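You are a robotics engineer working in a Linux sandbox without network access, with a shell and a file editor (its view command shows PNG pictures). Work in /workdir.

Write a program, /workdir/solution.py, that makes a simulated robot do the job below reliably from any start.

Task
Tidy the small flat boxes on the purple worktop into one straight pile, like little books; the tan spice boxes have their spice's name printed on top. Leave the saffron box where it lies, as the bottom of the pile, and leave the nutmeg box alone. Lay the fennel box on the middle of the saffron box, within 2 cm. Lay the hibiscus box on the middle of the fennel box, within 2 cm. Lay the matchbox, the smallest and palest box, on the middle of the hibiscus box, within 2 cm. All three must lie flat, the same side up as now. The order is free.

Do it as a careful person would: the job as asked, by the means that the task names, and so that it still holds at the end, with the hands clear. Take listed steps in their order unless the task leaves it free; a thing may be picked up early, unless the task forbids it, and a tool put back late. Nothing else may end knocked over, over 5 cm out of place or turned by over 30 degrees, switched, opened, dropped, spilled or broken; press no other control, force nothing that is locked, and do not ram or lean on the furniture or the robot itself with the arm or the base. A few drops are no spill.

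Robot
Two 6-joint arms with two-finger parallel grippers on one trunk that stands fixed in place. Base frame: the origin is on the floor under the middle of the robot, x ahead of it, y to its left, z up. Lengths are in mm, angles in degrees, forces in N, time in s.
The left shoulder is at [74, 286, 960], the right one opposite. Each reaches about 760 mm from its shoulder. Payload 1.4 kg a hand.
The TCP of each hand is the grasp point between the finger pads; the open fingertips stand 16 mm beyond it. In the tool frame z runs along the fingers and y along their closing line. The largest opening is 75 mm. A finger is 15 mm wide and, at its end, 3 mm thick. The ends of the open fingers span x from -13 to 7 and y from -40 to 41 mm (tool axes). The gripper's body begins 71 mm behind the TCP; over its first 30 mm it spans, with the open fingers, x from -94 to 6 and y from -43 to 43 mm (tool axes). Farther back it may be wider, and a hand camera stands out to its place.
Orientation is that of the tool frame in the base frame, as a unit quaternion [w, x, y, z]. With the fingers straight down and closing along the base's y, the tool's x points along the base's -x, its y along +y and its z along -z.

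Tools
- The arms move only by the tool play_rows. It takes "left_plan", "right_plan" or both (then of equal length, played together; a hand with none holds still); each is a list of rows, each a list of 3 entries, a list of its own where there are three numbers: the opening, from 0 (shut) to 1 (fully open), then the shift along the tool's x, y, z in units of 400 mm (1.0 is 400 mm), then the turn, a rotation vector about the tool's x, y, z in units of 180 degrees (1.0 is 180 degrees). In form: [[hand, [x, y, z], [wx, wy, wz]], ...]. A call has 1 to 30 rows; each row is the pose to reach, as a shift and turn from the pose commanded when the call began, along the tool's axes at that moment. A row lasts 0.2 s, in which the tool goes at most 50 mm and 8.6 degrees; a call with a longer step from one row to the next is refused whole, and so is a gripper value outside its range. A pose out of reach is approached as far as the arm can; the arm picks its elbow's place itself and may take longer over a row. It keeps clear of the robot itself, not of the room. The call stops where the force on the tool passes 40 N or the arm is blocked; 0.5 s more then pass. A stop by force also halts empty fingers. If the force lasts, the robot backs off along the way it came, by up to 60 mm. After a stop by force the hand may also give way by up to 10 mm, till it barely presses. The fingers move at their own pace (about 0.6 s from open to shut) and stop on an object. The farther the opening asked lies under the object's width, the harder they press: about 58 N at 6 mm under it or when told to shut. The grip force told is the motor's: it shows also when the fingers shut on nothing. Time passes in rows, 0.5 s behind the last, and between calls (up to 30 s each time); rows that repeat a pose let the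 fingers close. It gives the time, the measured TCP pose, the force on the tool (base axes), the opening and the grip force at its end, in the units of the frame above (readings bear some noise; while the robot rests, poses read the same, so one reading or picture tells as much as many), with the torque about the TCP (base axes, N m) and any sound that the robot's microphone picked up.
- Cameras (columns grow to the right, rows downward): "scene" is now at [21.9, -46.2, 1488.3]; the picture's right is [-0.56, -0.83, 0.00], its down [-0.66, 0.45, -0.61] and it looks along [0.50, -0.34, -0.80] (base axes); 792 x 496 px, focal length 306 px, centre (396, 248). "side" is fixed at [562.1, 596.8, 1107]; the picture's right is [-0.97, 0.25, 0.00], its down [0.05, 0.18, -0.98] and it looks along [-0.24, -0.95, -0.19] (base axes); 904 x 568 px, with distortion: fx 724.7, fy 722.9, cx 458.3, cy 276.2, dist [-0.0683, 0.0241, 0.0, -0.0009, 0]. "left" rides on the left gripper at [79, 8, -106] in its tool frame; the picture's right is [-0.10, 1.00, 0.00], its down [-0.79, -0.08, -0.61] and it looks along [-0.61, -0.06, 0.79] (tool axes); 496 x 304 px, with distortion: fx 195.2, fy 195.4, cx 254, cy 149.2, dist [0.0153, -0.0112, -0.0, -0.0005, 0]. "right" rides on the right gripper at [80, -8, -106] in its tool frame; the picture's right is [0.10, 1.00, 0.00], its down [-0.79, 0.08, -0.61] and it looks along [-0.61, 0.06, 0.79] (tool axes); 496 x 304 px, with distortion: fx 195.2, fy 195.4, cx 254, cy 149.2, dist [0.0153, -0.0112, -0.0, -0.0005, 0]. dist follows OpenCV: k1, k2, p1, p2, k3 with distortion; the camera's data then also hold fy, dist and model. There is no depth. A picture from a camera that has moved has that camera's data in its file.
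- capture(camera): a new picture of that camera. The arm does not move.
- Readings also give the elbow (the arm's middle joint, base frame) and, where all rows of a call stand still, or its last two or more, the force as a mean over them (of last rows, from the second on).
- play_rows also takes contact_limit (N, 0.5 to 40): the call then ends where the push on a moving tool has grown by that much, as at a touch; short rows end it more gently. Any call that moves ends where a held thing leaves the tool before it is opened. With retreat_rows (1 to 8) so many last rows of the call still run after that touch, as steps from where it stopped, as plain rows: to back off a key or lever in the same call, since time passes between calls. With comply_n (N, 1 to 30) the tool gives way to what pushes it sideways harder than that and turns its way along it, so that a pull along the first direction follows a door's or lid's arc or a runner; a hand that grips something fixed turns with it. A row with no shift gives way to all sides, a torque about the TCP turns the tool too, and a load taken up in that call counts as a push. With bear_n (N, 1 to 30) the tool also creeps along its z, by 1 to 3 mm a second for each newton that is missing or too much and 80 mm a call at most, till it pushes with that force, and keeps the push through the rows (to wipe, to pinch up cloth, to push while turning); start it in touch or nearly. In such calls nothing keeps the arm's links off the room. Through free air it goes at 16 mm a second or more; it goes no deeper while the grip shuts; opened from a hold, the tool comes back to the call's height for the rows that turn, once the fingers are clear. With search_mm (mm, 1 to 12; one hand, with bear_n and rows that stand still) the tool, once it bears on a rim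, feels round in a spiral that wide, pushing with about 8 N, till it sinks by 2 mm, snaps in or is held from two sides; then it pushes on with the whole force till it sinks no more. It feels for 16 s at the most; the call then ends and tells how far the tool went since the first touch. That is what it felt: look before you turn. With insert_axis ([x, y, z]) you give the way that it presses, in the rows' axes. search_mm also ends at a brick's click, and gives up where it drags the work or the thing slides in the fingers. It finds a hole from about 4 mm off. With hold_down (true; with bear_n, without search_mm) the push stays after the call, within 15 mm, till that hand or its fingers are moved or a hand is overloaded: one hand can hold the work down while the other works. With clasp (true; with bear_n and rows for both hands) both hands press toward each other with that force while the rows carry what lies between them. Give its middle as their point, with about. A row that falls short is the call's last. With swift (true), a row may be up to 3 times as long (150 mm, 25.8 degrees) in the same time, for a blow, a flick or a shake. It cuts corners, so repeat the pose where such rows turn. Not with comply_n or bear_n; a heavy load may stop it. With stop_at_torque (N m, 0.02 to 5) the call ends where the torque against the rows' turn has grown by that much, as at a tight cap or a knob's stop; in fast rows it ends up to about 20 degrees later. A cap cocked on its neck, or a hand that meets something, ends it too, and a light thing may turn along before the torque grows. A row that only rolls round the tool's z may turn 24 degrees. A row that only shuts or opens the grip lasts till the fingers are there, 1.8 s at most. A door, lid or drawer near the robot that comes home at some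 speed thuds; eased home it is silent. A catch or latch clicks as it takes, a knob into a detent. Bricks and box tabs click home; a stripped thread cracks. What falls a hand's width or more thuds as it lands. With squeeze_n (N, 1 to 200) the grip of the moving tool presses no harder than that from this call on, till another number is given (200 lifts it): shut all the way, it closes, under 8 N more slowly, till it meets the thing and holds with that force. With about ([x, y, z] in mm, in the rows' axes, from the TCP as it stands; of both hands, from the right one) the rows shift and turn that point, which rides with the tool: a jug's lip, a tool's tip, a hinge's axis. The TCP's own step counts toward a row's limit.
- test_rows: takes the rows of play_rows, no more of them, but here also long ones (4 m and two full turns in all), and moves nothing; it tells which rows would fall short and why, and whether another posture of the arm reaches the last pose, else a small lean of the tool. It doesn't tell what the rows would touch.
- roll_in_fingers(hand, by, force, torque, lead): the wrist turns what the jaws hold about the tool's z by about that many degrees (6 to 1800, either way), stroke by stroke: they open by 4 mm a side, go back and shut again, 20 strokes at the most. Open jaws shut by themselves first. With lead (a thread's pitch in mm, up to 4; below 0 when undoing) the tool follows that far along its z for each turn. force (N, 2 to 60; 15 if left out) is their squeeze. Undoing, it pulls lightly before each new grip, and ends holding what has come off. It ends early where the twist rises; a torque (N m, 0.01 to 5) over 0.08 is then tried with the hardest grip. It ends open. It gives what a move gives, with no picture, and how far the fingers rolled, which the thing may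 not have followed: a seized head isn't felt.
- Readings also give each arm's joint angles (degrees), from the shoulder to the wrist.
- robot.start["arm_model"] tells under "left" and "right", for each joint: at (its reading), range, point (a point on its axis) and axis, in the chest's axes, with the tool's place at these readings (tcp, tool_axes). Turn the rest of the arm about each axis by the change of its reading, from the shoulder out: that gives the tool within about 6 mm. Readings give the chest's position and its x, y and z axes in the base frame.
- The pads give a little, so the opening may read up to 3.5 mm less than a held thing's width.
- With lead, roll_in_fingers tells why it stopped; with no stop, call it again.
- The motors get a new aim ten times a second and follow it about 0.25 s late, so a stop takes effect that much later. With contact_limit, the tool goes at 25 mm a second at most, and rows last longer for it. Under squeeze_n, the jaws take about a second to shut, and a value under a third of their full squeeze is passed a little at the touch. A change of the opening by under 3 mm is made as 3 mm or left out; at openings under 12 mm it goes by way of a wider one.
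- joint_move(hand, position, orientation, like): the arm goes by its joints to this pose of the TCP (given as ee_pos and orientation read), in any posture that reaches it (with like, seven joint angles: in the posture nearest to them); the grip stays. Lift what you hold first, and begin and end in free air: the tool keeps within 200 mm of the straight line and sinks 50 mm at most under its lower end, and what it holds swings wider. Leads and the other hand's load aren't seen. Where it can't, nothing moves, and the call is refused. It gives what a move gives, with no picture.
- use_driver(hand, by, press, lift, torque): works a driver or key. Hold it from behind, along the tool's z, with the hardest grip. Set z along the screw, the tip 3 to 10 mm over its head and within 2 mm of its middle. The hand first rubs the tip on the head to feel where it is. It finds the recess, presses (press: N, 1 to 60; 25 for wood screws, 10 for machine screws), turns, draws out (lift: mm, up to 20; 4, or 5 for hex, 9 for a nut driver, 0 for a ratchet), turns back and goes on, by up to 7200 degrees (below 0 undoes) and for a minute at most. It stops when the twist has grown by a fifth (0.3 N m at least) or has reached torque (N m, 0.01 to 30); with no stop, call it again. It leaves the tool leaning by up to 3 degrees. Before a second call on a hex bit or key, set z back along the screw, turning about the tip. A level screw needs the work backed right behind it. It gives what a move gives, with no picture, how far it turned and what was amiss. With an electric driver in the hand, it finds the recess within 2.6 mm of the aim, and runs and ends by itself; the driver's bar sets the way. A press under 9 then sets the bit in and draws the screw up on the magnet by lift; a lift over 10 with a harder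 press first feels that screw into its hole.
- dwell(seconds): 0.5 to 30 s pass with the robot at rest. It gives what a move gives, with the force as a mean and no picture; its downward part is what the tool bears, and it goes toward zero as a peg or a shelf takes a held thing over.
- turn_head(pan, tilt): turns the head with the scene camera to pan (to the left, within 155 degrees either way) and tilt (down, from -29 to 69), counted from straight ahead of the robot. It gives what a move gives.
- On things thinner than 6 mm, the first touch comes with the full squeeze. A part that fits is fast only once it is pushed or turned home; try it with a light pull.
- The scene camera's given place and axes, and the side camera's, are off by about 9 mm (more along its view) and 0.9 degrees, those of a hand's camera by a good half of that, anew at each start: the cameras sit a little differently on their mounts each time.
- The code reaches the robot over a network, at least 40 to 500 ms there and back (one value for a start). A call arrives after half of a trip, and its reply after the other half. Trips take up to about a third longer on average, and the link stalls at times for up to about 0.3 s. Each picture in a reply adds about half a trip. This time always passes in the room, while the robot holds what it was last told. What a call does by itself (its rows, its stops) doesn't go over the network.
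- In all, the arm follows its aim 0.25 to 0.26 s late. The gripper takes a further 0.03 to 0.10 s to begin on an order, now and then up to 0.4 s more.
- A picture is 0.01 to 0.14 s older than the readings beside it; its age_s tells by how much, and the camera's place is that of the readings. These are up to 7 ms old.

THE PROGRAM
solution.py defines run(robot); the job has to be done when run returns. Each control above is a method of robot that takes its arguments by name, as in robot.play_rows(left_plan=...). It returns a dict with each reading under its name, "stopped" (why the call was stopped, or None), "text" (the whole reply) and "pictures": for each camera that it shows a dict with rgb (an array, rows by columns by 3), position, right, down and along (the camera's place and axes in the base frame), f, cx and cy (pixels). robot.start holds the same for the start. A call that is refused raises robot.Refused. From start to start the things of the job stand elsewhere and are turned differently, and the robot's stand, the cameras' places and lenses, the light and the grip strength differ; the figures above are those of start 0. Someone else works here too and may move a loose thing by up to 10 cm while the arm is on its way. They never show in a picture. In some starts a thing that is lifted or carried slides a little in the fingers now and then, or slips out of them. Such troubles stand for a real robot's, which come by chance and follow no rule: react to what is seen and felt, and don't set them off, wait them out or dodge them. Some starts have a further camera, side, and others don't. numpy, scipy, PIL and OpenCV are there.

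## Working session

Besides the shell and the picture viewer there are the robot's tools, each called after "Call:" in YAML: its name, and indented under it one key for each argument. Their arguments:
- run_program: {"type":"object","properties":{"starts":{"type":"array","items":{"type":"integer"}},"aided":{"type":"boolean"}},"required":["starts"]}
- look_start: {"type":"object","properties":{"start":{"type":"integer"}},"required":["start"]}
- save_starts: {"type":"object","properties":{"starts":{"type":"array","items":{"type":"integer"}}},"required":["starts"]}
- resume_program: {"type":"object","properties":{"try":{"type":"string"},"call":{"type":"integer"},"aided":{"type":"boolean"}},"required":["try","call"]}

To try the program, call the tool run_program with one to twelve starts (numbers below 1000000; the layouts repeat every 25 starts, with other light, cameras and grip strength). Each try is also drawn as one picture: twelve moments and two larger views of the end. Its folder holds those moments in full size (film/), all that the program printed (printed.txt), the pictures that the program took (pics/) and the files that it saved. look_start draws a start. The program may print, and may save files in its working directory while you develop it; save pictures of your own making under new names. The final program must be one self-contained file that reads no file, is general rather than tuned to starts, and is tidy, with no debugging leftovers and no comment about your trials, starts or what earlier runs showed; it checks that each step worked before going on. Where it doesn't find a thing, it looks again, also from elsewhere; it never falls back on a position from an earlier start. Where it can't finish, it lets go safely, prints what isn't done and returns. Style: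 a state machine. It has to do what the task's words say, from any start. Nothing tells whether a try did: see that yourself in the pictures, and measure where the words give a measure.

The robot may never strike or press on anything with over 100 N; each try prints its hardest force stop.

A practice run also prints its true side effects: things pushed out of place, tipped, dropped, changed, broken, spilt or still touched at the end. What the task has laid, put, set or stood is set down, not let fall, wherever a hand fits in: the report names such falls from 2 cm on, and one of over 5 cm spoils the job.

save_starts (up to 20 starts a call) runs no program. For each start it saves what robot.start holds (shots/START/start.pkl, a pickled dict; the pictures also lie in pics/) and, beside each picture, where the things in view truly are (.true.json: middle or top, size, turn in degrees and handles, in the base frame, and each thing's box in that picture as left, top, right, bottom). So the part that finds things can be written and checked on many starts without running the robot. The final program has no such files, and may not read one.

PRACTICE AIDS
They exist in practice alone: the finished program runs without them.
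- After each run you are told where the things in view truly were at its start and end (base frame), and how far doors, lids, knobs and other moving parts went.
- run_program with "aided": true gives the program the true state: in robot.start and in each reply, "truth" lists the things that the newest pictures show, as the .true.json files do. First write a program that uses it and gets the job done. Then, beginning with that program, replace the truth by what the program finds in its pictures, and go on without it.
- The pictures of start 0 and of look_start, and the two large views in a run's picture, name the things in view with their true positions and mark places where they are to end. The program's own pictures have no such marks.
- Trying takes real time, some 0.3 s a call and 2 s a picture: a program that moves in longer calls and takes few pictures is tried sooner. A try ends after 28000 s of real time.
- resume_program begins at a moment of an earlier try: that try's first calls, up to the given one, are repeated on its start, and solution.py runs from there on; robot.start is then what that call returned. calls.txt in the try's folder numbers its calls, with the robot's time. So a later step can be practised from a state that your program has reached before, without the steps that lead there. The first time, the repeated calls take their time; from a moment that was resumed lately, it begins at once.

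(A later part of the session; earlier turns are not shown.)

```bash
cd /workdir/dev; cat build.sh; wc -l parts/*; cat parts/a_head.py parts/b_vision.py
```

```text
#!/bin/bash
cd /workdir/dev
python3 - "$@" <<'PY'
import glob,sys
s=''.join(open(f).read() for f in sorted(glob.glob('parts/[a-z]_*.py'))).replace('@LETTERING@',open('parts/lettering.txt').read())
open('sol.py','w').write(s)
if 'dbg' in sys.argv: open('../solution.py','w').write(s+open('dbg_tail.py').read())
if 'final' in sys.argv: open('../solution.py','w').write(s)
PY
  178 parts/a_head.py
  345 parts/b_vision.py
  200 parts/c_arm.py
  141 parts/d_plan.py
  318 parts/e_job.py
   27 parts/lettering.txt
 1209 total
"""Pile the fennel box, the hibiscus box and the matchbox on the saffron box.

The head camera finds the boxes and reads their names. The hand cameras, calibrated on their own
fingers, measure each box relative to the hand before it is gripped, in the grip, and before it is
set down. A box that no single grip can bring to the pile goes by way of a free spot on the worktop.
Lengths are in mm and angles in degrees.
"""
import base64
import itertools
from dataclasses import dataclass, replace
from enum import Enum, auto

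import cv2
import numpy as np
from scipy.spatial.transform import Rotation, Slerp

NAMES = ("saffron box", "fennel box", "hibiscus box", "matchbox", "nutmeg box")
PILE = NAMES[:4]                         # from the bottom up
SPICE_HALF, SPICE_ROUNDING = np.array([40.0, 30.0, 8.0]), 6.4
MATCHBOX_HALF = np.array([26.5, 18.0, 7.0])
LAYER = 2 * SPICE_HALF[2]
WORKTOP_Z = 825.0                        # a first guess: the hand cameras measure before any touch
UP = np.array([0.0, 0.0, 1.0])
CUBE = np.array(list(itertools.product((-1.0, 1.0), repeat=3)))

# The printed words in the order of NAMES, as one PNG: each 76 x 28 mm at 3 px/mm, centred on its box.
LETTERING = """
@LETTERING@
"""
WORD_SCALE = 3
WORDS = dict(zip(NAMES, np.split(cv2.imdecode(
    np.frombuffer(base64.b64decode(LETTERING), np.uint8), cv2.IMREAD_GRAYSCALE) / np.float32(255), 5)))

# The hand in tool axes. For a finger, y counts outward from its pad.
FINGER_OUTLINE = np.array([[6.5, 19.8, -40], [6.5, 7.6, -10.7], [6.5, 2.85, 16],
                           [6.5, 0, 16], [-6, 0, 16], [-32, 0, -20]])
FINGER_ROOT = np.array([[6.5, 32, -68], [-94, 32, -68], [-94, 0, -68], [6.5, 0, -68]])
FINGER_BACK = np.array([[-6, 3, 16], [-19, 5, -2], [6.5, 5, 2], [-32, 10, -20], [-45, 20, -45]])
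HOUSING = np.array([[-94, 45, -71], [-94, 15, -71], [-50, 45, -71], [6.5, 70, -68],
                    [98, 20, -103], [74, 20, -100], [45, 20, -100]])
FINGERTIP = np.array([0.0, 0.0, 16.0])
FINGERS_DOWN = np.diag([-1.0, 1.0, -1.0])
FULL_OPENING = 75.0
SIDES = {"left": 1, "right": -1}


class Setback(Exception):
    """A step did not work out."""


# ---------------------------------------------------------------------------------------- geometry

def turn(axis, degrees):
    """Rotation matrices about the axis "x", "y" or "z", for one angle or an array of them."""
    angle = np.radians(np.asarray(degrees, float))
    k = "xyz".index(axis)
    i, j = (k + 1) % 3, (k + 2) % 3
    matrix = np.zeros(angle.shape + (3, 3))
    matrix[..., k, k] = 1
    matrix[..., i, i] = matrix[..., j, j] = np.cos(angle)
    matrix[..., j, i], matrix[..., i, j] = np.sin(angle), -np.sin(angle)
    return matrix


def rotation(vector):
    return Rotation.from_rotvec(vector, degrees=True).as_matrix()


def rotation_vector(matrix):
    return Rotation.from_matrix(matrix).as_rotvec(degrees=True)


def upright(axes):
    """The true rotation nearest to axes that rounding has bent."""
    return Rotation.from_matrix(axes).as_matrix()


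def angle_between(axes, others):
    return np.degrees(np.arccos(np.clip((np.sum(axes * others, axis=(-1, -2)) - 1) / 2, -1, 1)))


def apply(matrices, vectors):
    return (matrices @ np.asarray(vectors, float)[..., None])[..., 0]


def bearing(vectors):
    return np.degrees(np.arctan2(vectors[..., 1], vectors[..., 0]))


def wrap(angle, period=360.0):
    return (angle + period / 2) % period - period / 2


def mirrored(points):
    """Points on the +y side of the hand, followed by their twins on the other side."""
    return np.vstack([points, points * [1, -1, 1]])


def grid(*values):
    """All combinations of the given values, as one flat array for each."""
    return [a.ravel() for a in np.meshgrid(*[np.asarray(v, float) for v in values], indexing="ij")]


@dataclass(eq=False)
class Pose:
    """A place with three axes, or an array of them; a @ b carries b from a's axes into a's frame."""
    position: np.ndarray
    axes: np.ndarray

    def __getitem__(self, index):
        return replace(self, position=self.position[index], axes=self.axes[index])

    def __matmul__(self, other):
        return replace(other, position=self.position + apply(self.axes, other.position),
                       axes=self.axes @ other.axes)

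    @property
    def inverse(self):
        back = np.swapaxes(self.axes, -1, -2)
        return Pose(-apply(back, self.position), back)

    @property
    def yaw(self):
        return bearing(self.axes[..., 0])

    def shifted(self, shift):
        position = self.position + shift
        return replace(self, position=position, axes=np.broadcast_to(self.axes, position.shape + (3,)))

    def raised(self, height):
        return self.shifted(np.multiply.outer(height, UP))

    def points(self, own):
        return own @ np.swapaxes(self.axes, -1, -2) + self.position[..., None, :]

    def apart(self, other):
        return np.linalg.norm((self.position - other.position)[..., :2], axis=-1)


@dataclass(eq=False)
class Box(Pose):
    """A box's middle and its axes: x along the word, z out of the printed face."""
    name: str
    score: float = 0.0                   # how well the picture showed its word
    rim: float = 0.0                     # and what share of its outline

    @property
    def half(self):
        return MATCHBOX_HALF if self.name == "matchbox" else SPICE_HALF

    @property
    def tilt(self):
        return np.degrees(np.arccos(np.clip(self.axes[2, 2], -1, 1)))

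    @property
    def reversed(self):
        return replace(self, axes=self.axes * [-1, -1, 1])

    @property
    def corners(self):
        return self.points(CUBE * self.half)

    @property
    def top(self):
        return self.corners[:, 2].max()

    def distance(self, points):
        """How far the points lie beside the box."""
        own = np.abs((points - self.position) @ turn("z", self.yaw))[..., :2]
        return np.linalg.norm(np.maximum(own - self.half[:2], 0), axis=-1)


def flat_box(name, place, level, yaw):
    """A box, or an array of them, lying on so many others."""
    box = Box(place * [1, 1, 0], turn("z", yaw), name)
    return box.raised(WORKTOP_Z + level * LAYER + box.half[2])


# ------------------------------------------------------------------------------------------ vision

def camera_pose(picture):
    axes = np.column_stack([picture["right"], picture["down"], picture["along"]])
    return Pose(np.array(picture["position"], float), upright(axes))


def sample(image, pixels):
    pixels = np.asarray(pixels, np.float32)
    values = cv2.remap(image, pixels.reshape(-1, pixels.shape[-2], 2), None, cv2.INTER_LINEAR,
                       borderMode=cv2.BORDER_REPLICATE)
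    return values.reshape(pixels.shape[:-1])


def blurred(image, sigma):
    return cv2.GaussianBlur(image, (0, 0), sigma) if sigma else image


def morphed(image, operation, size):
    return cv2.morphologyEx(image, operation, np.ones((size, size)))


class View:
    """A picture with the pose of its camera, and a mask of what is known to stand in the way."""

    def __init__(self, picture, camera):
        self.camera = camera
        self.focal = np.array([picture["f"], picture.get("fy", picture["f"])])
        self.middle = np.array([picture["cx"], picture["cy"]])
        self.distortion = picture.get("dist", np.zeros(5))
        self.red, self.green, self.blue = cv2.split(picture["rgb"].astype(np.float32))
        self.tan = blurred(self.green - self.blue, 0.6)      # positive on a box, negative on purple
        self.pale = np.minimum(self.green, self.blue)        # highest on the matchbox
        self.clear = np.zeros_like(self.green)
        self.clear[2:-2, 2:-2] = 1

    def project(self, points):
        own = (points - self.camera.position) @ self.camera.axes
        x, y = (own[..., i] / np.maximum(own[..., 2], 1.0) for i in (0, 1))
        k1, k2, p1, p2, k3 = self.distortion
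        r2 = np.minimum(x * x + y * y, 3.0)
        radial = 1 + r2 * (k1 + r2 * (k2 + r2 * k3))
        return self.middle + self.focal * np.stack(
            [x * (radial + 2 * p1 * y) + p2 * (r2 + 2 * x * x),
             y * (radial + 2 * p2 * x) + p1 * (r2 + 2 * y * y)], axis=-1)

    def on_plane(self, pixels, height):
        """The points at that height which the pixels show, for a lens without distortion."""
        rays = np.insert((pixels - self.middle) / self.focal, 2, 1.0, axis=-1) @ self.camera.axes.T
        return self.camera.position + rays * (height - self.camera.position[2]) / rays[..., 2:]

    def silhouette(self, points):
        """A mask of the points' convex hull."""
        mask = np.zeros(self.green.shape, np.uint8)
        pixels = np.clip(self.project(points), -2000, 2000)
        cv2.fillConvexPoly(mask, cv2.convexHull(np.round(pixels * 8).astype(np.int32)), 1, shift=3)
        return mask

    def hide(self, points):
        self.clear[morphed(self.silhouette(points), cv2.MORPH_DILATE, 5) > 0] = 0

    def sees(self, pixels):
        return sample(self.clear, pixels) > 0.99


def find_edges(image, pixels, normals, reach):
    """Along each normal, the place where the image falls most steeply, and by how much."""
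    steps = np.arange(-reach - 1, reach + 1.01, 0.5)
    lines = pixels[:, None] + steps[:, None] * normals[:, None]
    across = normals[:, None, ::-1] * [1, -1]
    profile = sum(sample(image, lines + k * across) for k in (-0.7, 0, 0.7)) / 3
    fall = profile[:, :-4] - profile[:, 4:]
    best = fall[:, 1:-1].argmax(axis=1) + 1
    before, peak, after = (fall[np.arange(len(best)), best + k] for k in (-1, 0, 1))
    finer = np.clip(0.5 * (before - after) / np.minimum(before - 2 * peak + after, -1e-6), -1, 1)
    return pixels + (steps[best + 2] + 0.5 * finer)[:, None] * normals, peak


def pose_slopes(view, points, pivot):
    """How the points' pixels move as they turn about the pivot and shift: (points, 2, 6)."""
    moves = [np.cross(np.radians(e), points - pivot) for e in np.eye(3)] + list(np.eye(3))
    pixels = view.project(points)
    return np.stack([(view.project(points + 0.01 * move) - pixels) / 0.01 for move in moves], axis=-1)


def calibrate_mount(picture, nominal):
    """The hand camera's pose in tool axes, fitted to the outline of the open fingers, or None."""
    counts = (10, 10, 3, 4, 14)
    sides = np.diff(FINGER_OUTLINE, axis=0)
    points = np.vstack([start + np.outer((np.arange(n) + 0.5) / n, side)
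                        for start, side, n in zip(FINGER_OUTLINE, sides, counts)])
    points = mirrored(points + [0, FULL_OPENING / 2, 0])
    tangents = np.repeat(sides / np.linalg.norm(sides, axis=1)[:, None], counts, axis=0)
    tangents = np.vstack([tangents, tangents * [-1, 1, -1]])
    view, prior, error = View(picture, nominal), np.diag([0.4] * 3 + [0.004] * 3), np.zeros(6)
    dark_grey = -blurred(np.minimum(np.abs(view.red - view.green) + np.maximum(view.green - 110, 0), 45), 0.5)
    for reach in (18, 14, 10, 7, 4, 3, 2.5, 2.5):
        pixels = view.project(points)
        normals = (view.project(points + tangents) - pixels)[:, ::-1] * [-1, 1]
        normals /= np.linalg.norm(normals, axis=1)[:, None]
        edges, strength = find_edges(dark_grey, pixels, normals, reach)
        for _ in range(3):
            miss = np.sum((view.project(points) - edges) * normals, axis=1)
            slopes = -np.einsum("nk,nkj->nj", normals, pose_slopes(view, points, view.camera.position))
            weights = (strength > 8) / (1 + (miss / (reach / 4)) ** 2)
            error -= np.linalg.solve(slopes.T * weights @ slopes + prior,
                                     slopes.T @ (weights * miss) + prior @ error)
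            view.camera = Pose(nominal.position + error[3:], rotation(error[:3]) @ nominal.axes)
    return view.camera if np.mean((np.abs(miss) < 1) & (strength > 8)) > 0.6 else None


def rim_points(view, box, count=80):
    """Points round a spice box's silhouette or round the matchbox's top, in the box's own axes."""
    eye = box.inverse @ view.camera
    if box.name == "matchbox":
        points = CUBE[1::2] * box.half
    else:
        balls = CUBE * (box.half - SPICE_ROUNDING)
        first = np.cross(balls - eye.position, [0.3, 0.9, 0.1])
        second = np.cross(balls - eye.position, first)
        first, second = (v / np.linalg.norm(v, axis=1)[:, None] for v in (first, second))
        points = np.vstack([balls + SPICE_ROUNDING * (np.cos(a) * first + np.sin(a) * second)
                            for a in np.radians(np.arange(0, 360, 15))])
    own = eye.inverse.points(points)
    flat = own[:, :2] / np.maximum(own[:, 2:], 1.0)
    hull = cv2.convexHull((flat * 200).astype(np.float32), returnPoints=False).ravel()
    hull = np.append(hull, hull[0])
    way = np.append(0, np.cumsum(np.linalg.norm(np.diff(flat[hull], axis=0), axis=1)))
    stops = np.linspace(0, way[-1], count, endpoint=False)
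    return np.column_stack([np.interp(stops, way, points[hull, k]) for k in range(3)])


def word_ink(name, x, y, blur):
    """The ink of a box's word at places on its top, blurred by (along, across) mm."""
    word = cv2.GaussianBlur(np.pad(WORDS[name], 40), (0, 0), sigmaX=blur[0] * WORD_SCALE,
                            sigmaY=blur[1] * WORD_SCALE)
    middle = (np.array(word.shape[::-1]) - 1) / 2
    return sample(word, middle + WORD_SCALE * np.stack([x, -y], axis=-1))


def label_points(box, pitch):
    """A grid over the word and the blank margin round it, in the box's own axes."""
    length, width = (23.5, 10) if box.name == "matchbox" else (33, 17)
    x, y = grid(np.linspace(-length, length, int(2 * length / pitch)),
                np.linspace(-width, width, int(2 * width / pitch)))
    return np.column_stack([x, y, np.full_like(x, box.half[2])])


def fit_box(view, box, tilt_doubt, height_doubt, blurs=(2.0, 1.2, 0.6, 0.0)):
    """Refine a box's pose on its word and its rim; the doubts say how far it may tip and rise."""
    normal, anchor = box.axes[:, 2], box.position
    prior = np.zeros((6, 6))
    prior[:3, :3] = (np.eye(3) - np.outer(normal, normal)) / tilt_doubt ** 2
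    prior[3:, 3:] = np.outer(normal, normal) / height_doubt ** 2
    face = view.pale if box.name == "matchbox" else view.tan + 0.15 * view.green
    for blur in blurs:
        ends = view.project(box.points(np.eye(3) * [1, 1, 0] + UP * box.half[2]))
        scale = np.linalg.norm(ends[:2] - ends[2], axis=1) + 1e-3          # px per mm, along and across
        label = label_points(box, np.clip(0.8 / scale.max(), 1.0, 2.0))
        ink = word_ink(box.name, label[:, 0], label[:, 1], np.clip(np.hypot(0.7, blur) / scale, 0.2, 8))
        u, v = (label[:, :2] / 30).T
        shading = np.column_stack([ink, ink * u, ink * v, u ** 0, u, v, u * u, u * v, u ** 3])
        image = blurred(view.green, blur)
        gradients = [cv2.Sobel(image, -1, *order, ksize=3) / 8 for order in ((1, 0), (0, 1))]

        rim = rim_points(view, box)
        pixels = view.project(box.points(rim))
        normals = (np.roll(pixels, -1, axis=0) - np.roll(pixels, 1, axis=0))[:, ::-1] * [1, -1]
        normals /= np.linalg.norm(normals, axis=1)[:, None] + 1e-9
        normals *= np.sign(np.sum(normals * (pixels - pixels.mean(axis=0))))
        edges, strength = find_edges(face, pixels, normals, 1.5 + 1.5 * blur)
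        in_sight = view.sees(edges) & view.sees(edges + 2 * normals)
        found = in_sight & (strength > 12)

        trust = np.ones(len(label))
        for _ in range(3):
            points = box.points(label)
            pixels = view.project(points)
            seen = view.sees(pixels)
            if seen.mean() < 0.3:
                return replace(box, score=0.0, rim=0.0)
            light = sample(image, pixels)
            weights = trust * seen
            solver = np.linalg.pinv(shading.T * weights @ shading) @ (shading.T * weights)
            levels = solver @ light
            contrast = max(-levels[0], 30.0)
            miss = (light - shading @ levels) / contrast
            trust = 1 / (1 + (miss / 0.25) ** 2)
            slopes = np.einsum("kn,nkj->nj", [sample(g, pixels) for g in gradients],
                               pose_slopes(view, points, box.position)) / contrast
            slopes -= shading @ (solver @ slopes)
            weights = trust * seen * 3000 * min(scale.prod(), 1.0) / len(label)
            hessian, pull = slopes.T * weights @ slopes, slopes.T @ (weights * miss)

            points = box.points(rim)
            miss = np.sum((view.project(points) - edges) * normals, axis=1)
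            slopes = np.einsum("nk,nkj->nj", normals, pose_slopes(view, points, box.position))
            weights = found / (1 + (miss / (0.4 + 0.5 * blur)) ** 2)
            hessian, pull = hessian + slopes.T * weights @ slopes, pull + slopes.T @ (weights * miss)

            strayed = np.append(np.degrees(np.cross(normal, box.axes[:, 2])), box.position - anchor)
            step = -np.linalg.solve(hessian + prior + 0.01 * np.eye(6), pull + prior @ strayed)
            step /= max(1.0, np.abs(step).max() / 5)
            box = replace(box, position=box.position + step[3:], axes=rotation(step[:3]) @ box.axes)
    plain = shading[seen, 3:]
    light, ink = (v[seen] - plain @ np.linalg.lstsq(plain, v[seen], rcond=None)[0] for v in (light, ink))
    return replace(box, score=-light @ ink / (np.linalg.norm(light) * np.linalg.norm(ink) + 1e-9),
                   rim=np.sum(found & (np.abs(miss) < 1)) / max(in_sight.sum(), len(rim) / 2))


def search_boxes(view, names, near, radius, turns=range(0, 180, 5)):
    """Rough poses for the named boxes in the plane of near's top: the best few for either way round."""
    pitch = 2.0

    def window(length, width):
        return np.meshgrid(*(np.arange(-(v // pitch), v // pitch + 1) * pitch for v in (length, width)))

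    def match(image, pattern):
        scores = cv2.matchTemplate(image.astype(np.float32), pattern.astype(np.float32), cv2.TM_CCOEFF_NORMED)
        return np.pad(scores, [(n // 2, n // 2) for n in pattern.shape], constant_values=-1)

    x, y = window(radius + 62, radius + 62)
    pixels = view.project(near.points(np.dstack([x, y, np.full_like(x, near.half[2])])))
    seen, light = view.sees(pixels), sample(view.green, pixels)
    speckle = np.random.default_rng(0).normal(0, 0.02, x.shape)       # keeps blank areas from matching
    tan = np.clip(sample(view.tan, pixels) / 20, 0, 1)
    pale = morphed(sample(view.pale, pixels), cv2.MORPH_CLOSE, 3) / 255
    ink = (1 - light / (morphed(light, cv2.MORPH_CLOSE, 5) + 1)) * morphed(tan, cv2.MORPH_CLOSE, 5)
    ink = blurred(ink * seen, 0.5) + speckle
    faces = {False: np.where(seen, tan, 0.5) + speckle, True: np.where(seen, pale, 0.4) + speckle}

    shapes, words = {}, {}
    for name in names:
        small, half = name == "matchbox", replace(near, name=name).half
        u, v = window(half[0] + 8, half[1] + 8)
        shapes[small] = blurred(((np.abs(u) < half[0]) & (np.abs(v) < half[1])) * 1.0, 1.0)
        words[name] = word_ink(name, *window(half[0] - 5, 14 if small else 18), (1.5, 1.5))
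    peaks, outside = [], np.hypot(x, y) > radius
    for spin in turn("z", turns):
        source = (np.dstack([x, y]) @ spin[:2, :2].T - x[0, 0]) / pitch
        shape_scores = {small: match(sample(faces[small], source), shapes[small]) for small in shapes}
        turned_ink = sample(ink, source)
        for name, flip in itertools.product(names, (1, -1)):
            scores = shape_scores[name == "matchbox"] + match(turned_ink, words[name][::flip, ::flip])
            scores[outside] = -1
            for k in zip(*np.nonzero((scores == morphed(scores, cv2.MORPH_DILATE, 21)) & (scores > 0.3))):
                box = Box(spin @ [x[k], y[k], near.half[2]], spin * [flip, flip, 1], name, scores[k])
                peaks.append((box, flip))
    best = {}
    for box, flip in sorted(peaks, key=lambda peak: -peak[0].score):
        rivals = best.setdefault((box.name, flip), [])
        if len(rivals) < 1 + radius // 40 and all(box.apart(rival) > 25 for rival in rivals):
            rivals.append(box)
    return [near @ box.raised(-box.half[2]) for rivals in best.values() for box in rivals]


def find_box(view, near, radius, turns=range(-20, 21, 5)):
    """The box as a hand camera shows it within radius of where it is expected, or None.

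    Where glare hides the word, the outline will do, but only close to the expected place.
    """
    def merit(box):
        moved = near.inverse @ box
        return box.score + box.rim - 0.25 * np.linalg.norm(moved.position) / radius - 0.01 * moved.tilt

    def best_fit(guesses):
        return max((fit_box(view, guess, tilt_doubt=6, height_doubt=15) for guess in guesses), key=merit)

    planes = [near.shifted(height * near.axes[:, 2]) for height in (0, -10, 10)]
    box = best_fit([near] + [rough for plane in planes
                             for rough in search_boxes(view, [near.name], plane, radius, turns)])
    for _ in range(3):                   # the fit may have caught one letter off, or wrong way round
        if box.score + box.rim > 1.8:
            break
        shifts = np.vstack([np.outer((-10, -5, 5, 10), box.axes[:, 0]),
                            np.outer((-0.06, 0.06), box.position - view.camera.position)])
        other = best_fit([box.shifted(shift) for shift in shifts] + [box.reversed])
        if merit(other) < merit(box) + 0.02:
            break
        box = other
    outlined = box.rim > 0.85 or box.score + box.rim > 1.3
    return box if box.score > 0.85 or outlined and np.linalg.norm(box.position - near.position) < 40 else None


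class Overview(View):
    """The head camera's picture: the worktop's outline and the boxes whose words can be read."""

    def __init__(self, picture):
        super().__init__(picture, camera_pose(picture))
        purple = (self.red - self.green > 14) & (self.tan < -10) & (self.red > self.blue - 10)
        count, labels, stats, _ = cv2.connectedComponentsWithStats(
            morphed(purple.astype(np.uint8), cv2.MORPH_OPEN, 3))
        if count < 2:
            raise Setback("the worktop is not in view")
        pixels = np.argwhere(labels == 1 + stats[1:, cv2.CC_STAT_AREA].argmax())[:, ::-1]
        hull = cv2.convexHull(pixels.astype(np.int32))[:, 0]
        self.worktop = self.on_plane(hull, WORKTOP_Z)
        patches = self.silhouette(self.worktop) * (self.tan > 8) * (self.green > 50)
        self.patches = morphed(morphed(patches, cv2.MORPH_CLOSE, 3), cv2.MORPH_OPEN, 3)
        self.boxes = {}
        for box in sorted(self.candidates(), key=lambda box: -box.score):
            if all(box.name != other.name and box.apart(other) > 35 for other in self.boxes.values()):
                self.boxes[box.name] = box

    def candidates(self):
        count, labels, stats, _ = cv2.connectedComponentsWithStats(self.patches)
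        for label in range(1, count):
            if 80 < stats[label, cv2.CC_STAT_AREA] < 8000:
                points = self.on_plane(np.argwhere(labels == label)[:, ::-1], WORKTOP_Z + LAYER)
                near = flat_box(PILE[0], points.mean(axis=0), 0, 0)
                radius = np.linalg.norm(points - near.position, axis=1).max() - 25
                for rough in search_boxes(self, NAMES, near, np.clip(radius, 12, 120)):
                    for level in {0, NAMES.index(rough.name) % len(PILE)}:
                        box = fit_box(self, self.at_level(rough, level), 0.05, 0.05, blurs=(0.8, 0.4, 0.0))
                        if box.score + box.rim / 4 > 0.76 and (box.name != "matchbox" or box.rim > 0.85):
                            yield replace(self.at_level(box, 0), score=box.score, rim=box.rim)

    def at_level(self, box, level):
        """Where a box that was seen lies, if so many others are under it."""
        pixel = self.project(box.position + UP * box.half[2])
        top = self.on_plane(pixel, WORKTOP_Z + level * LAYER + 2 * box.half[2])
        return flat_box(box.name, top, level, box.yaw)

    def fit_under(self, top, hidden, others):
        """Shift the boxes under a pile's top to fill the patch round it; also tells what misfit remains."""
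        def cover(boxes):
            return np.max([self.silhouette(box.points(rim_points(self, box))) for box in boxes], axis=0)

        hidden = [box.shifted((top.position - hidden[0].position) * [1, 1, 0]) for box in hidden]
        known = np.max([self.silhouette(box.corners) for box in [top] + others], axis=0)
        evidence = (2 * self.patches.astype(np.float32) - 1) * (1 - known)
        shifts = np.column_stack(grid(*[np.arange(-14, 14.1, 0.5)] * 2))
        votes = sample(evidence, np.argwhere(cover(hidden))[:, ::-1] + shifts[:, None]).sum(axis=1)
        middle, best = hidden[0].position, (votes - np.linalg.norm(shifts, axis=1)).argmax()
        shift = self.on_plane(self.project(middle) + shifts[best], middle[2]) - middle
        hidden = [box.shifted(shift) for box in hidden]

        model = cover([top] + hidden)
        labels = cv2.connectedComponents(self.patches | model)[1]
        patch = self.patches * (labels == labels[model > 0].max())
        strays = [(cv2.distanceTransform(1 - (mask | known), cv2.DIST_L2, 5) * within).max()
                  for mask, within in ((model, patch), (patch, model))]
        return hidden, max(strays) * (middle - self.camera.position) @ self.camera.axes[:, 2] / self.focal[0]
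```

```bash
cd /workdir/dev; cat parts/c_arm.py parts/d_plan.py
```

```text
# ---------------------------------------------------------------------------------------- the arms

ARM_BASE = np.array([60.0, 300.0, 960.0])            # the left arm's first axis, at shoulder height
SHOULDER, UPPER_ARM, FOREARM, FOREARM_BEND, WRIST_LINK = 20.0, 264.0, 252.2, 13.8, 74.0
WRIST = np.array([-44.0, 0.0, -166.3])               # in tool axes
LEAST_MARGIN = 4.0
FAST, STEADY, SLOW = 40.0, 25.0, 8.0                 # mm per row


def hand_points(opening):
    """The points of the hand that could touch something, in tool axes."""
    finger = np.vstack([FINGER_OUTLINE[:3], FINGER_BACK]) + [0, opening / 2, 0]
    return mirrored(np.vstack([finger, HOUSING]))


class Arm:
    """One arm with its camera.

    aim is the pose commanded, reading the pose that the motors tell, and hand the true pose among
    the boxes: the reading with the correction that the hand camera last measured.
    """

    def __init__(self, robot, side):
        self.robot, self.side = robot, side
        self.base = ARM_BASE * [1, SIDES[side], 1]
        self.rest = Pose(np.array([250.0, 440.0 * SIDES[side], 1000.0]),
                         turn("z", 30 * SIDES[side]) @ FINGERS_DOWN)
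        self.read(robot.start)
        self.aim, self.opening = self.reading, FULL_OPENING
        self.correction = Pose(np.zeros(3), np.eye(3))
        self.nominal_mount = self.mount = self.reading.inverse @ camera_pose(self.capture())
        self.held = None                 # the box between the fingers, in tool axes
        self.shunned = []                # the poses of the hand in which a step has failed

    def read(self, reply):
        w, x, y, z = reply[self.side + "_orientation"]
        self.reading = Pose(np.array(reply[self.side + "_ee_pos"], float),
                            Rotation.from_quat([x, y, z, w]).as_matrix())
        self.width = reply[self.side + "_grip_width"]

    @property
    def hand(self):
        return Pose(self.reading.position + self.correction.position, self.correction.axes @ self.reading.axes)

    def correct(self, hand):
        self.correction = Pose(hand.position - self.reading.position, upright(hand.axes @ self.reading.axes.T))

    def capture(self):
        return self.robot.capture(camera=self.side)["pictures"][self.side]

    def look(self, calibrate=False):
        """A new view in tool axes, with the hand masked; a load is measured anew and masked too."""
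        picture = self.capture()
        self.reading = camera_pose(picture) @ self.nominal_mount.inverse
        if calibrate:
            self.mount = calibrate_mount(picture, self.nominal_mount) or self.mount
        view, spread = View(picture, self.mount), [0, self.width / 2, 0]
        if self.held:
            self.held = find_box(view, self.held, 25) or self.held
            view.hide(self.held.corners)
        for finger in np.split(mirrored(np.vstack([FINGER_OUTLINE, FINGER_ROOT]) + spread), 2):
            view.hide(finger)
        view.hide(mirrored(FINGER_ROOT + spread))
        return view

    # Reach.

    def command_for(self, poses):
        """What to command for these true poses, if the arm trails its aim as it does now."""
        return Pose(poses.position + self.aim.position - self.hand.position,
                    self.aim.axes @ self.hand.axes.T @ poses.axes)

    def margins(self, commands):
        """How far inside the arm's reach and the wrist's roll the commands lie; a degree counts 2 mm."""
        wrist = commands.position + commands.axes @ WRIST - self.base
        axes = turn("z", -bearing(wrist)) @ commands.axes
        pitch = np.arctan2(axes[..., 0, 2], -axes[..., 2, 2])
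        out = np.hypot(wrist[..., 0], wrist[..., 1]) - SHOULDER - WRIST_LINK * np.sin(pitch)
        up = wrist[..., 2] + WRIST_LINK * np.cos(pitch)
        span = np.hypot(out, up)
        forearm = np.arctan2(up, out) - np.arccos(
            np.clip((FOREARM ** 2 + span ** 2 - UPPER_ARM ** 2) / (2 * FOREARM * span), -1, 1))
        bend = 90 - FOREARM_BEND + np.degrees(forearm - pitch)
        roll = np.arccos(np.clip(-axes[..., 0, 0] * np.cos(pitch) - axes[..., 2, 0] * np.sin(pitch), -1, 1))
        return np.minimum(UPPER_ARM + FOREARM - span, 2 * (89 - np.abs(bend))), 2 * (118 - np.degrees(roll))

    def eased(self, commands):
        """An array of commands, each drawn in and tipped outward as far as the arm's reach needs."""
        ease = np.arange(0, 30, 0.25)[:, None]
        outward = turn("z", bearing(commands.position + commands.axes @ WRIST - self.base))
        options = Pose(commands.position - 3 * ease[..., None] * outward[..., 0],
                       outward @ turn("y", -ease) @ np.swapaxes(outward, -1, -2) @ commands.axes)
        reach = np.minimum(self.margins(options)[0], LEAST_MARGIN)
        return options[reach.argmax(axis=0), np.arange(reach.shape[1])]

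    # Moves.

    def play(self, poses, **options):
        steps = self.aim.inverse @ poses
        rows = [[float(self.opening / FULL_OPENING), (shift / 400).tolist(), (spin / 180).tolist()]
                for shift, spin in zip(steps.position, rotation_vector(steps.axes))]
        reply = self.robot.play_rows(**{self.side + "_plan": rows}, **options)
        self.read(reply)
        self.aim = self.reading if reply["stopped"] else poses[-1]
        if reply["stopped"]:
            raise Setback(f"the {self.side} arm was stopped: {reply['stopped']}")

    def set_opening(self, opening, **options):
        self.opening = min(opening, FULL_OPENING)
        self.play(self.aim[None], **options)

    def follow(self, commands, pace):
        """Go through an array of commands, starting and stopping gently."""
        positions = np.vstack([self.aim.position, commands.position])
        axes = np.concatenate([self.aim.axes[None], commands.axes])
        way = np.append(0, np.cumsum(1e-3 + np.maximum(np.linalg.norm(np.diff(positions, axis=0), axis=1) / pace,
                                                       angle_between(axes[1:], axes[:-1]) / 8)))
        turns, calls = Slerp(way, Rotation.from_matrix(axes)), int(np.ceil(way[-1] / 19))
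        count = int(np.ceil(np.pi / 2 * way[-1] / calls))
        for call in range(calls):
            stops = (call + (1 - np.cos(np.pi * np.arange(1, count + 1) / count)) / 2) / calls * way[-1]
            self.play(Pose(np.column_stack([np.interp(stops, way, p) for p in positions.T]),
                           turns(np.minimum(stops, way[-1])).as_matrix()))

    def move_to(self, pose, pace=SLOW):
        self.follow(self.eased(self.command_for(pose)[None]), pace)
        if np.linalg.norm(self.reading.position - self.aim.position) > 22:
            self.slacken()
            raise Setback(f"the {self.side} hand is held up on its way")

    def slacken(self):
        """Stop pressing: aim at where the hand is."""
        self.follow(self.reading.raised([1.0]), SLOW)

    def rise(self, height):
        """Go straight up; a second move makes up for what the joints' friction has swallowed."""
        goal = self.hand.raised(height)
        self.follow(self.eased(self.command_for(self.hand.raised(np.linspace(0, height, 8)))), 2 * SLOW)
        if self.hand.position[2] < goal.position[2] - 5:
            self.move_to(goal)

    def touch(self, goal, doubt):
        """Sink in short steps till the hand stalls, then stop pressing; tells if that was near the goal.

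        The joints' friction alone can hold the hand about a centimetre over its aim.
        """
        while self.hand.position[2] > goal.position[2] - doubt:
            before, step = self.reading.position[2], goal.position - self.hand.position
            step = np.clip(step * [0.7, 0.7, 1], [-3, -3, -10], [3, 3, -4])
            self.follow(self.eased(self.aim.shifted(step[None])), SLOW)
            lag = self.reading.position[2] - self.aim.position[2]
            arrived = self.hand.position[2] < goal.position[2] + doubt * 0.6
            if self.reading.position[2] > before - 1.5 and lag > (11 if arrived else 22):
                self.slacken()
                return arrived
        return False

    def lower_load(self):
        """Let the load down right where it is, onto whatever is there."""
        if self.held and self.width > 10:
            self.touch(self.hand.raised(WORKTOP_Z - (self.hand @ self.held).corners[:, 2].min()), 15)

    def withdraw(self):
        """Let go and lift the hand clear; fingers that are shut on nothing open only up there."""
        self.held = None
        if self.width > 10 and self.opening == 0:
            self.set_opening(self.width + 12)
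        self.rise(np.clip(WORKTOP_Z + 110 - self.hand.position[2], 5, 80))
        self.set_opening(FULL_OPENING)

    def polar(self, pose):
        offset = pose.position - self.base
        heading, roll, pitch = Rotation.from_matrix(pose.axes @ FINGERS_DOWN).as_euler("ZXY", degrees=True)
        return np.array([np.hypot(*offset[:2]), bearing(offset), offset[2],
                         wrap(heading - bearing(offset)), roll, pitch])

    def travel(self, goal, boxes):
        """Swing to the goal round the arm's base and over the boxes; a load is kept low."""
        radius, azimuth, height, heading, roll, pitch = np.linspace(self.polar(self.hand), self.polar(goal), 41).T
        path = Pose(self.base + turn("z", azimuth)[..., 0] * radius[:, None],
                    turn("z", azimuth + heading) @ turn("x", roll) @ turn("y", pitch) @ FINGERS_DOWN)
        commands = self.command_for(path.raised(height))
        end, own = self.eased(commands[-1:]), hand_points(self.width)
        if self.held:
            own = np.vstack([own, self.held.corners])
        for _ in range(2):
            points = self.eased(commands).points(own) + self.hand.position - self.aim.position
            floor = WORKTOP_Z + (LAYER + 20 if self.held else 4 * LAYER + 20)
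            for box in boxes:
                floor = np.maximum(floor, box.top + 22 - 0.25 * np.maximum(box.distance(points) - 60, 0))
            commands = commands.raised(np.maximum(floor - points[..., 2], 0).max(axis=1))
        commands = self.eased(commands)
        self.follow(Pose(np.vstack([commands.position, end.position]), np.concatenate([commands.axes, end.axes])),
                    STEADY if self.held else FAST)

    def park(self):
        if np.linalg.norm(self.reading.position - self.rest.position) > 60:
            self.travel(self.rest, [])


# ---------------------------------------------------------------------------------------- planning

BEYOND = 100.0                           # the cost of a pose that the arm cannot take
PLAY = 15.0                              # how much wider than a box the fingers open


@dataclass(eq=False)
class Plan:
    """One box's move with one grip: onto the support, or without one onto a free spot."""
    arm: Arm
    box: Box
    width: float
    pick: Pose
    goal: Box
    support: Box
    cost: float


def possible_grips(box, quarter):
    """Hand poses in the box's axes that pinch its long sides or, turned by a quarter, its ends."""
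    lean, offset = grid(range(-30, 41, 5), np.linspace(-0.6, 0.6, 9))
    length, width = 2 * (box.half[1::-1] if quarter else box.half[:2])
    over_ground = 3.5 + 6.3 * np.abs(np.sin(np.radians(lean)))
    tips = np.column_stack([offset * length / 2, np.zeros_like(lean), over_ground - box.half[2]])
    axes = turn("y", -lean) @ FINGERS_DOWN
    grips = Pose(np.zeros(3), turn("z", 90 * quarter)) @ Pose(tips - axes @ FINGERTIP, axes)
    return grips, width, (lean / 22) ** 2 + (lean > 35) + (offset / 0.4) ** 2 + 0.5 * quarter


def beside(box, others):
    """Those of the other boxes that do not lie wholly lower than this one."""
    return [other for other in others if other.top > box.position[2] - 2]


def pose_costs(arm, poses, width, obstacles):
    """What speaks against hand poses: little reach to spare, little room, a failure in a like pose."""
    commands = arm.command_for(poses)
    margin = np.min([*arm.margins(commands), *arm.margins(commands.raised(18.0))], axis=0)
    costs = (np.clip(30 - margin, 0, 30) / 10) ** 2
    costs += (margin < LEAST_MARGIN) * (BEYOND + 5 * (LEAST_MARGIN - margin))
    for failed in arm.shunned:
        costs += 4 * ((angle_between(poses.axes, failed.axes) < 18) & (poses.apart(failed) < 100))
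    near = margin > -20
    points = poses[near].points(hand_points(width + PLAY))
    room = np.full(len(points), 16.0)
    for box in obstacles:
        over = np.maximum(points[..., 2] - box.top, 0)
        room = np.minimum(room, np.hypot(box.distance(points), over).min(axis=-1))
    costs[near] += ((16 - room) / 4) ** 2 + BEYOND * (room < 1)
    return costs


def cheapest(poses, costs):
    """For each grip, the cheapest of its variants."""
    index = costs.argmin(axis=0), np.arange(costs.shape[1])
    return poses[index], costs[index]


def pick_poses(arm, box, grips, width, obstacles):
    """The hand may come a little askew: the closing fingers set the box straight."""
    flip, twist, roll = (v[:, None] for v in grid((0, 180), range(-15, 16, 3), range(-4, 5, 2)))
    axes = turn("z", twist) @ turn("x", roll) @ grips.axes
    askew = Pose(grips.position + (grips.axes - axes) @ FINGERTIP, axes)
    poses = box @ Pose(np.zeros(3), turn("z", flip)) @ askew.raised(0.6 * np.abs(roll))
    effort = angle_between(poses.axes, arm.hand.axes) / 90 + poses.apart(arm.hand) / 300
    awkward = (twist / 6) ** 2 + (roll / 1.5) ** 2
    return cheapest(poses, pose_costs(arm, poses, width, beside(box, obstacles)) + awkward + effort)


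def place_poses(arm, goal, grips, width, obstacles):
    """A box is laid in line with its goal, or as nearly so as the arm's reach allows."""
    skews = [0, 90] + [sign * angle for angle in (2, 4, 6, 9, 12, 16, 24, 40, 60) for sign in (1, -1)]
    flip, skew, roll = (v[:, None] for v in grid((0, 180), skews, range(-6, 7, 2)))
    askew = Pose(np.zeros(3), turn("z", flip + skew) @ turn("x", roll)).raised(0.45 * np.abs(roll))
    poses = goal @ askew @ grips
    untidy = np.minimum((skew / 2.5) ** 2, 25 + np.abs(skew) / 3) + (roll / 2.5) ** 2
    effort = angle_between(poses.axes, arm.hand.axes) / 180
    return cheapest(poses, pose_costs(arm, poses, width, beside(goal, obstacles)) + untidy + effort)


def free_spots(name, worktop, obstacles):
    """Places for the box, in several turns, well inside the worktop and away from other boxes."""
    x, y, yaw = grid(range(310, 600, 30), range(-420, 421, 60), range(0, 180, 30))
    places = np.column_stack([x, y, np.zeros_like(x)])
    outline = worktop[:, :2].astype(np.float32)
    free = np.array([cv2.pointPolygonTest(outline, place, True) > 70 for place in zip(x, y)])
    for box in obstacles:
        free &= box.distance(places) > 85
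    return flat_box(name, places[free], 0, yaw[free])


def box_on(name, support):
    box = replace(support, name=name)
    return box.shifted(support.axes[:, 2] * (support.half[2] + box.half[2]))


def plan_move(arms, box, support, boxes, worktop, detour_cost):
    """The best way to bring the box onto the support; without a support, just out of the way."""
    obstacles = [other for other in boxes if other is not box]
    spots = free_spots(box.name, worktop, obstacles)
    either_way = spots[:, None] @ Pose(np.zeros((2, 3)), turn("z", (0, 180)))
    direct, detours, onward = [], [], np.full(len(spots.position), np.inf if support else 0.0)
    for arm, quarter in itertools.product(arms, (0, 1) if box.name == "matchbox" else (0,)):
        grips, width, grip_costs = possible_grips(box, quarter)
        picks, pick_costs = pick_poses(arm, box, grips, width, obstacles)
        spot_costs = grip_costs + pose_costs(arm, either_way[:, :, None] @ grips, width, obstacles).min(axis=1)
        detours.append((arm, width, picks, pick_costs + spot_costs))
        if support:
            goal = box_on(box.name, support)
            place_costs = place_poses(arm, goal, grips, width, obstacles)[1]
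            onward = np.minimum(onward, (spot_costs + place_costs).min(axis=1))
            costs = pick_costs + grip_costs + place_costs
            direct.append(Plan(arm, box, width, picks[costs.argmin()], goal, support, costs.min()))
    plans = direct
    for arm, width, picks, costs in detours:
        costs = costs + (onward + detour_cost + spots.apart(box) / 200)[:, None]
        if costs.size:
            spot, grip = np.unravel_index(costs.argmin(), costs.shape)
            plans.append(Plan(arm, box, width, picks[grip], spots[spot], None, costs.min()))
    if not plans:
        raise Setback("the worktop has no free spot")
    return min(plans, key=lambda plan: plan.cost)


def lookout(arm, view, place, support, boxes, tried):
    """A new pose near the place, over bare worktop, from which the camera sees the support past the load."""
    direction, distance, height = grid(range(0, 360, 20), range(0, 141, 20), (22, 40))
    poses = place.shifted(turn("z", direction)[..., 0] * distance[:, None]).raised(height)
    face = np.column_stack(grid(np.linspace(-50, 50, 11), np.linspace(-40, 40, 9), [support.half[2]]))
    seen = view.sees(view.project(poses.inverse.points(support.points(face)))).mean(axis=1)
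    eye = (poses @ view.camera).position - support.position
    size = np.log(np.maximum(eye[:, 2], 1) / np.linalg.norm(eye, axis=1) ** 3)
    room = np.min([box.distance((poses @ arm.held).position) for box in boxes], axis=0)
    margin = np.min(arm.margins(arm.command_for(poses)), axis=0)
    merit = (6 * seen + 0.7 * size - distance / 150 - height / 60 + np.minimum(room, 45) / 60
             + np.minimum(margin - LEAST_MARGIN, 0) / 8)
    for pose in tried:
        merit -= np.maximum(90 - poses.apart(pose), 0) / 30
    return poses[merit.argmax()]
```

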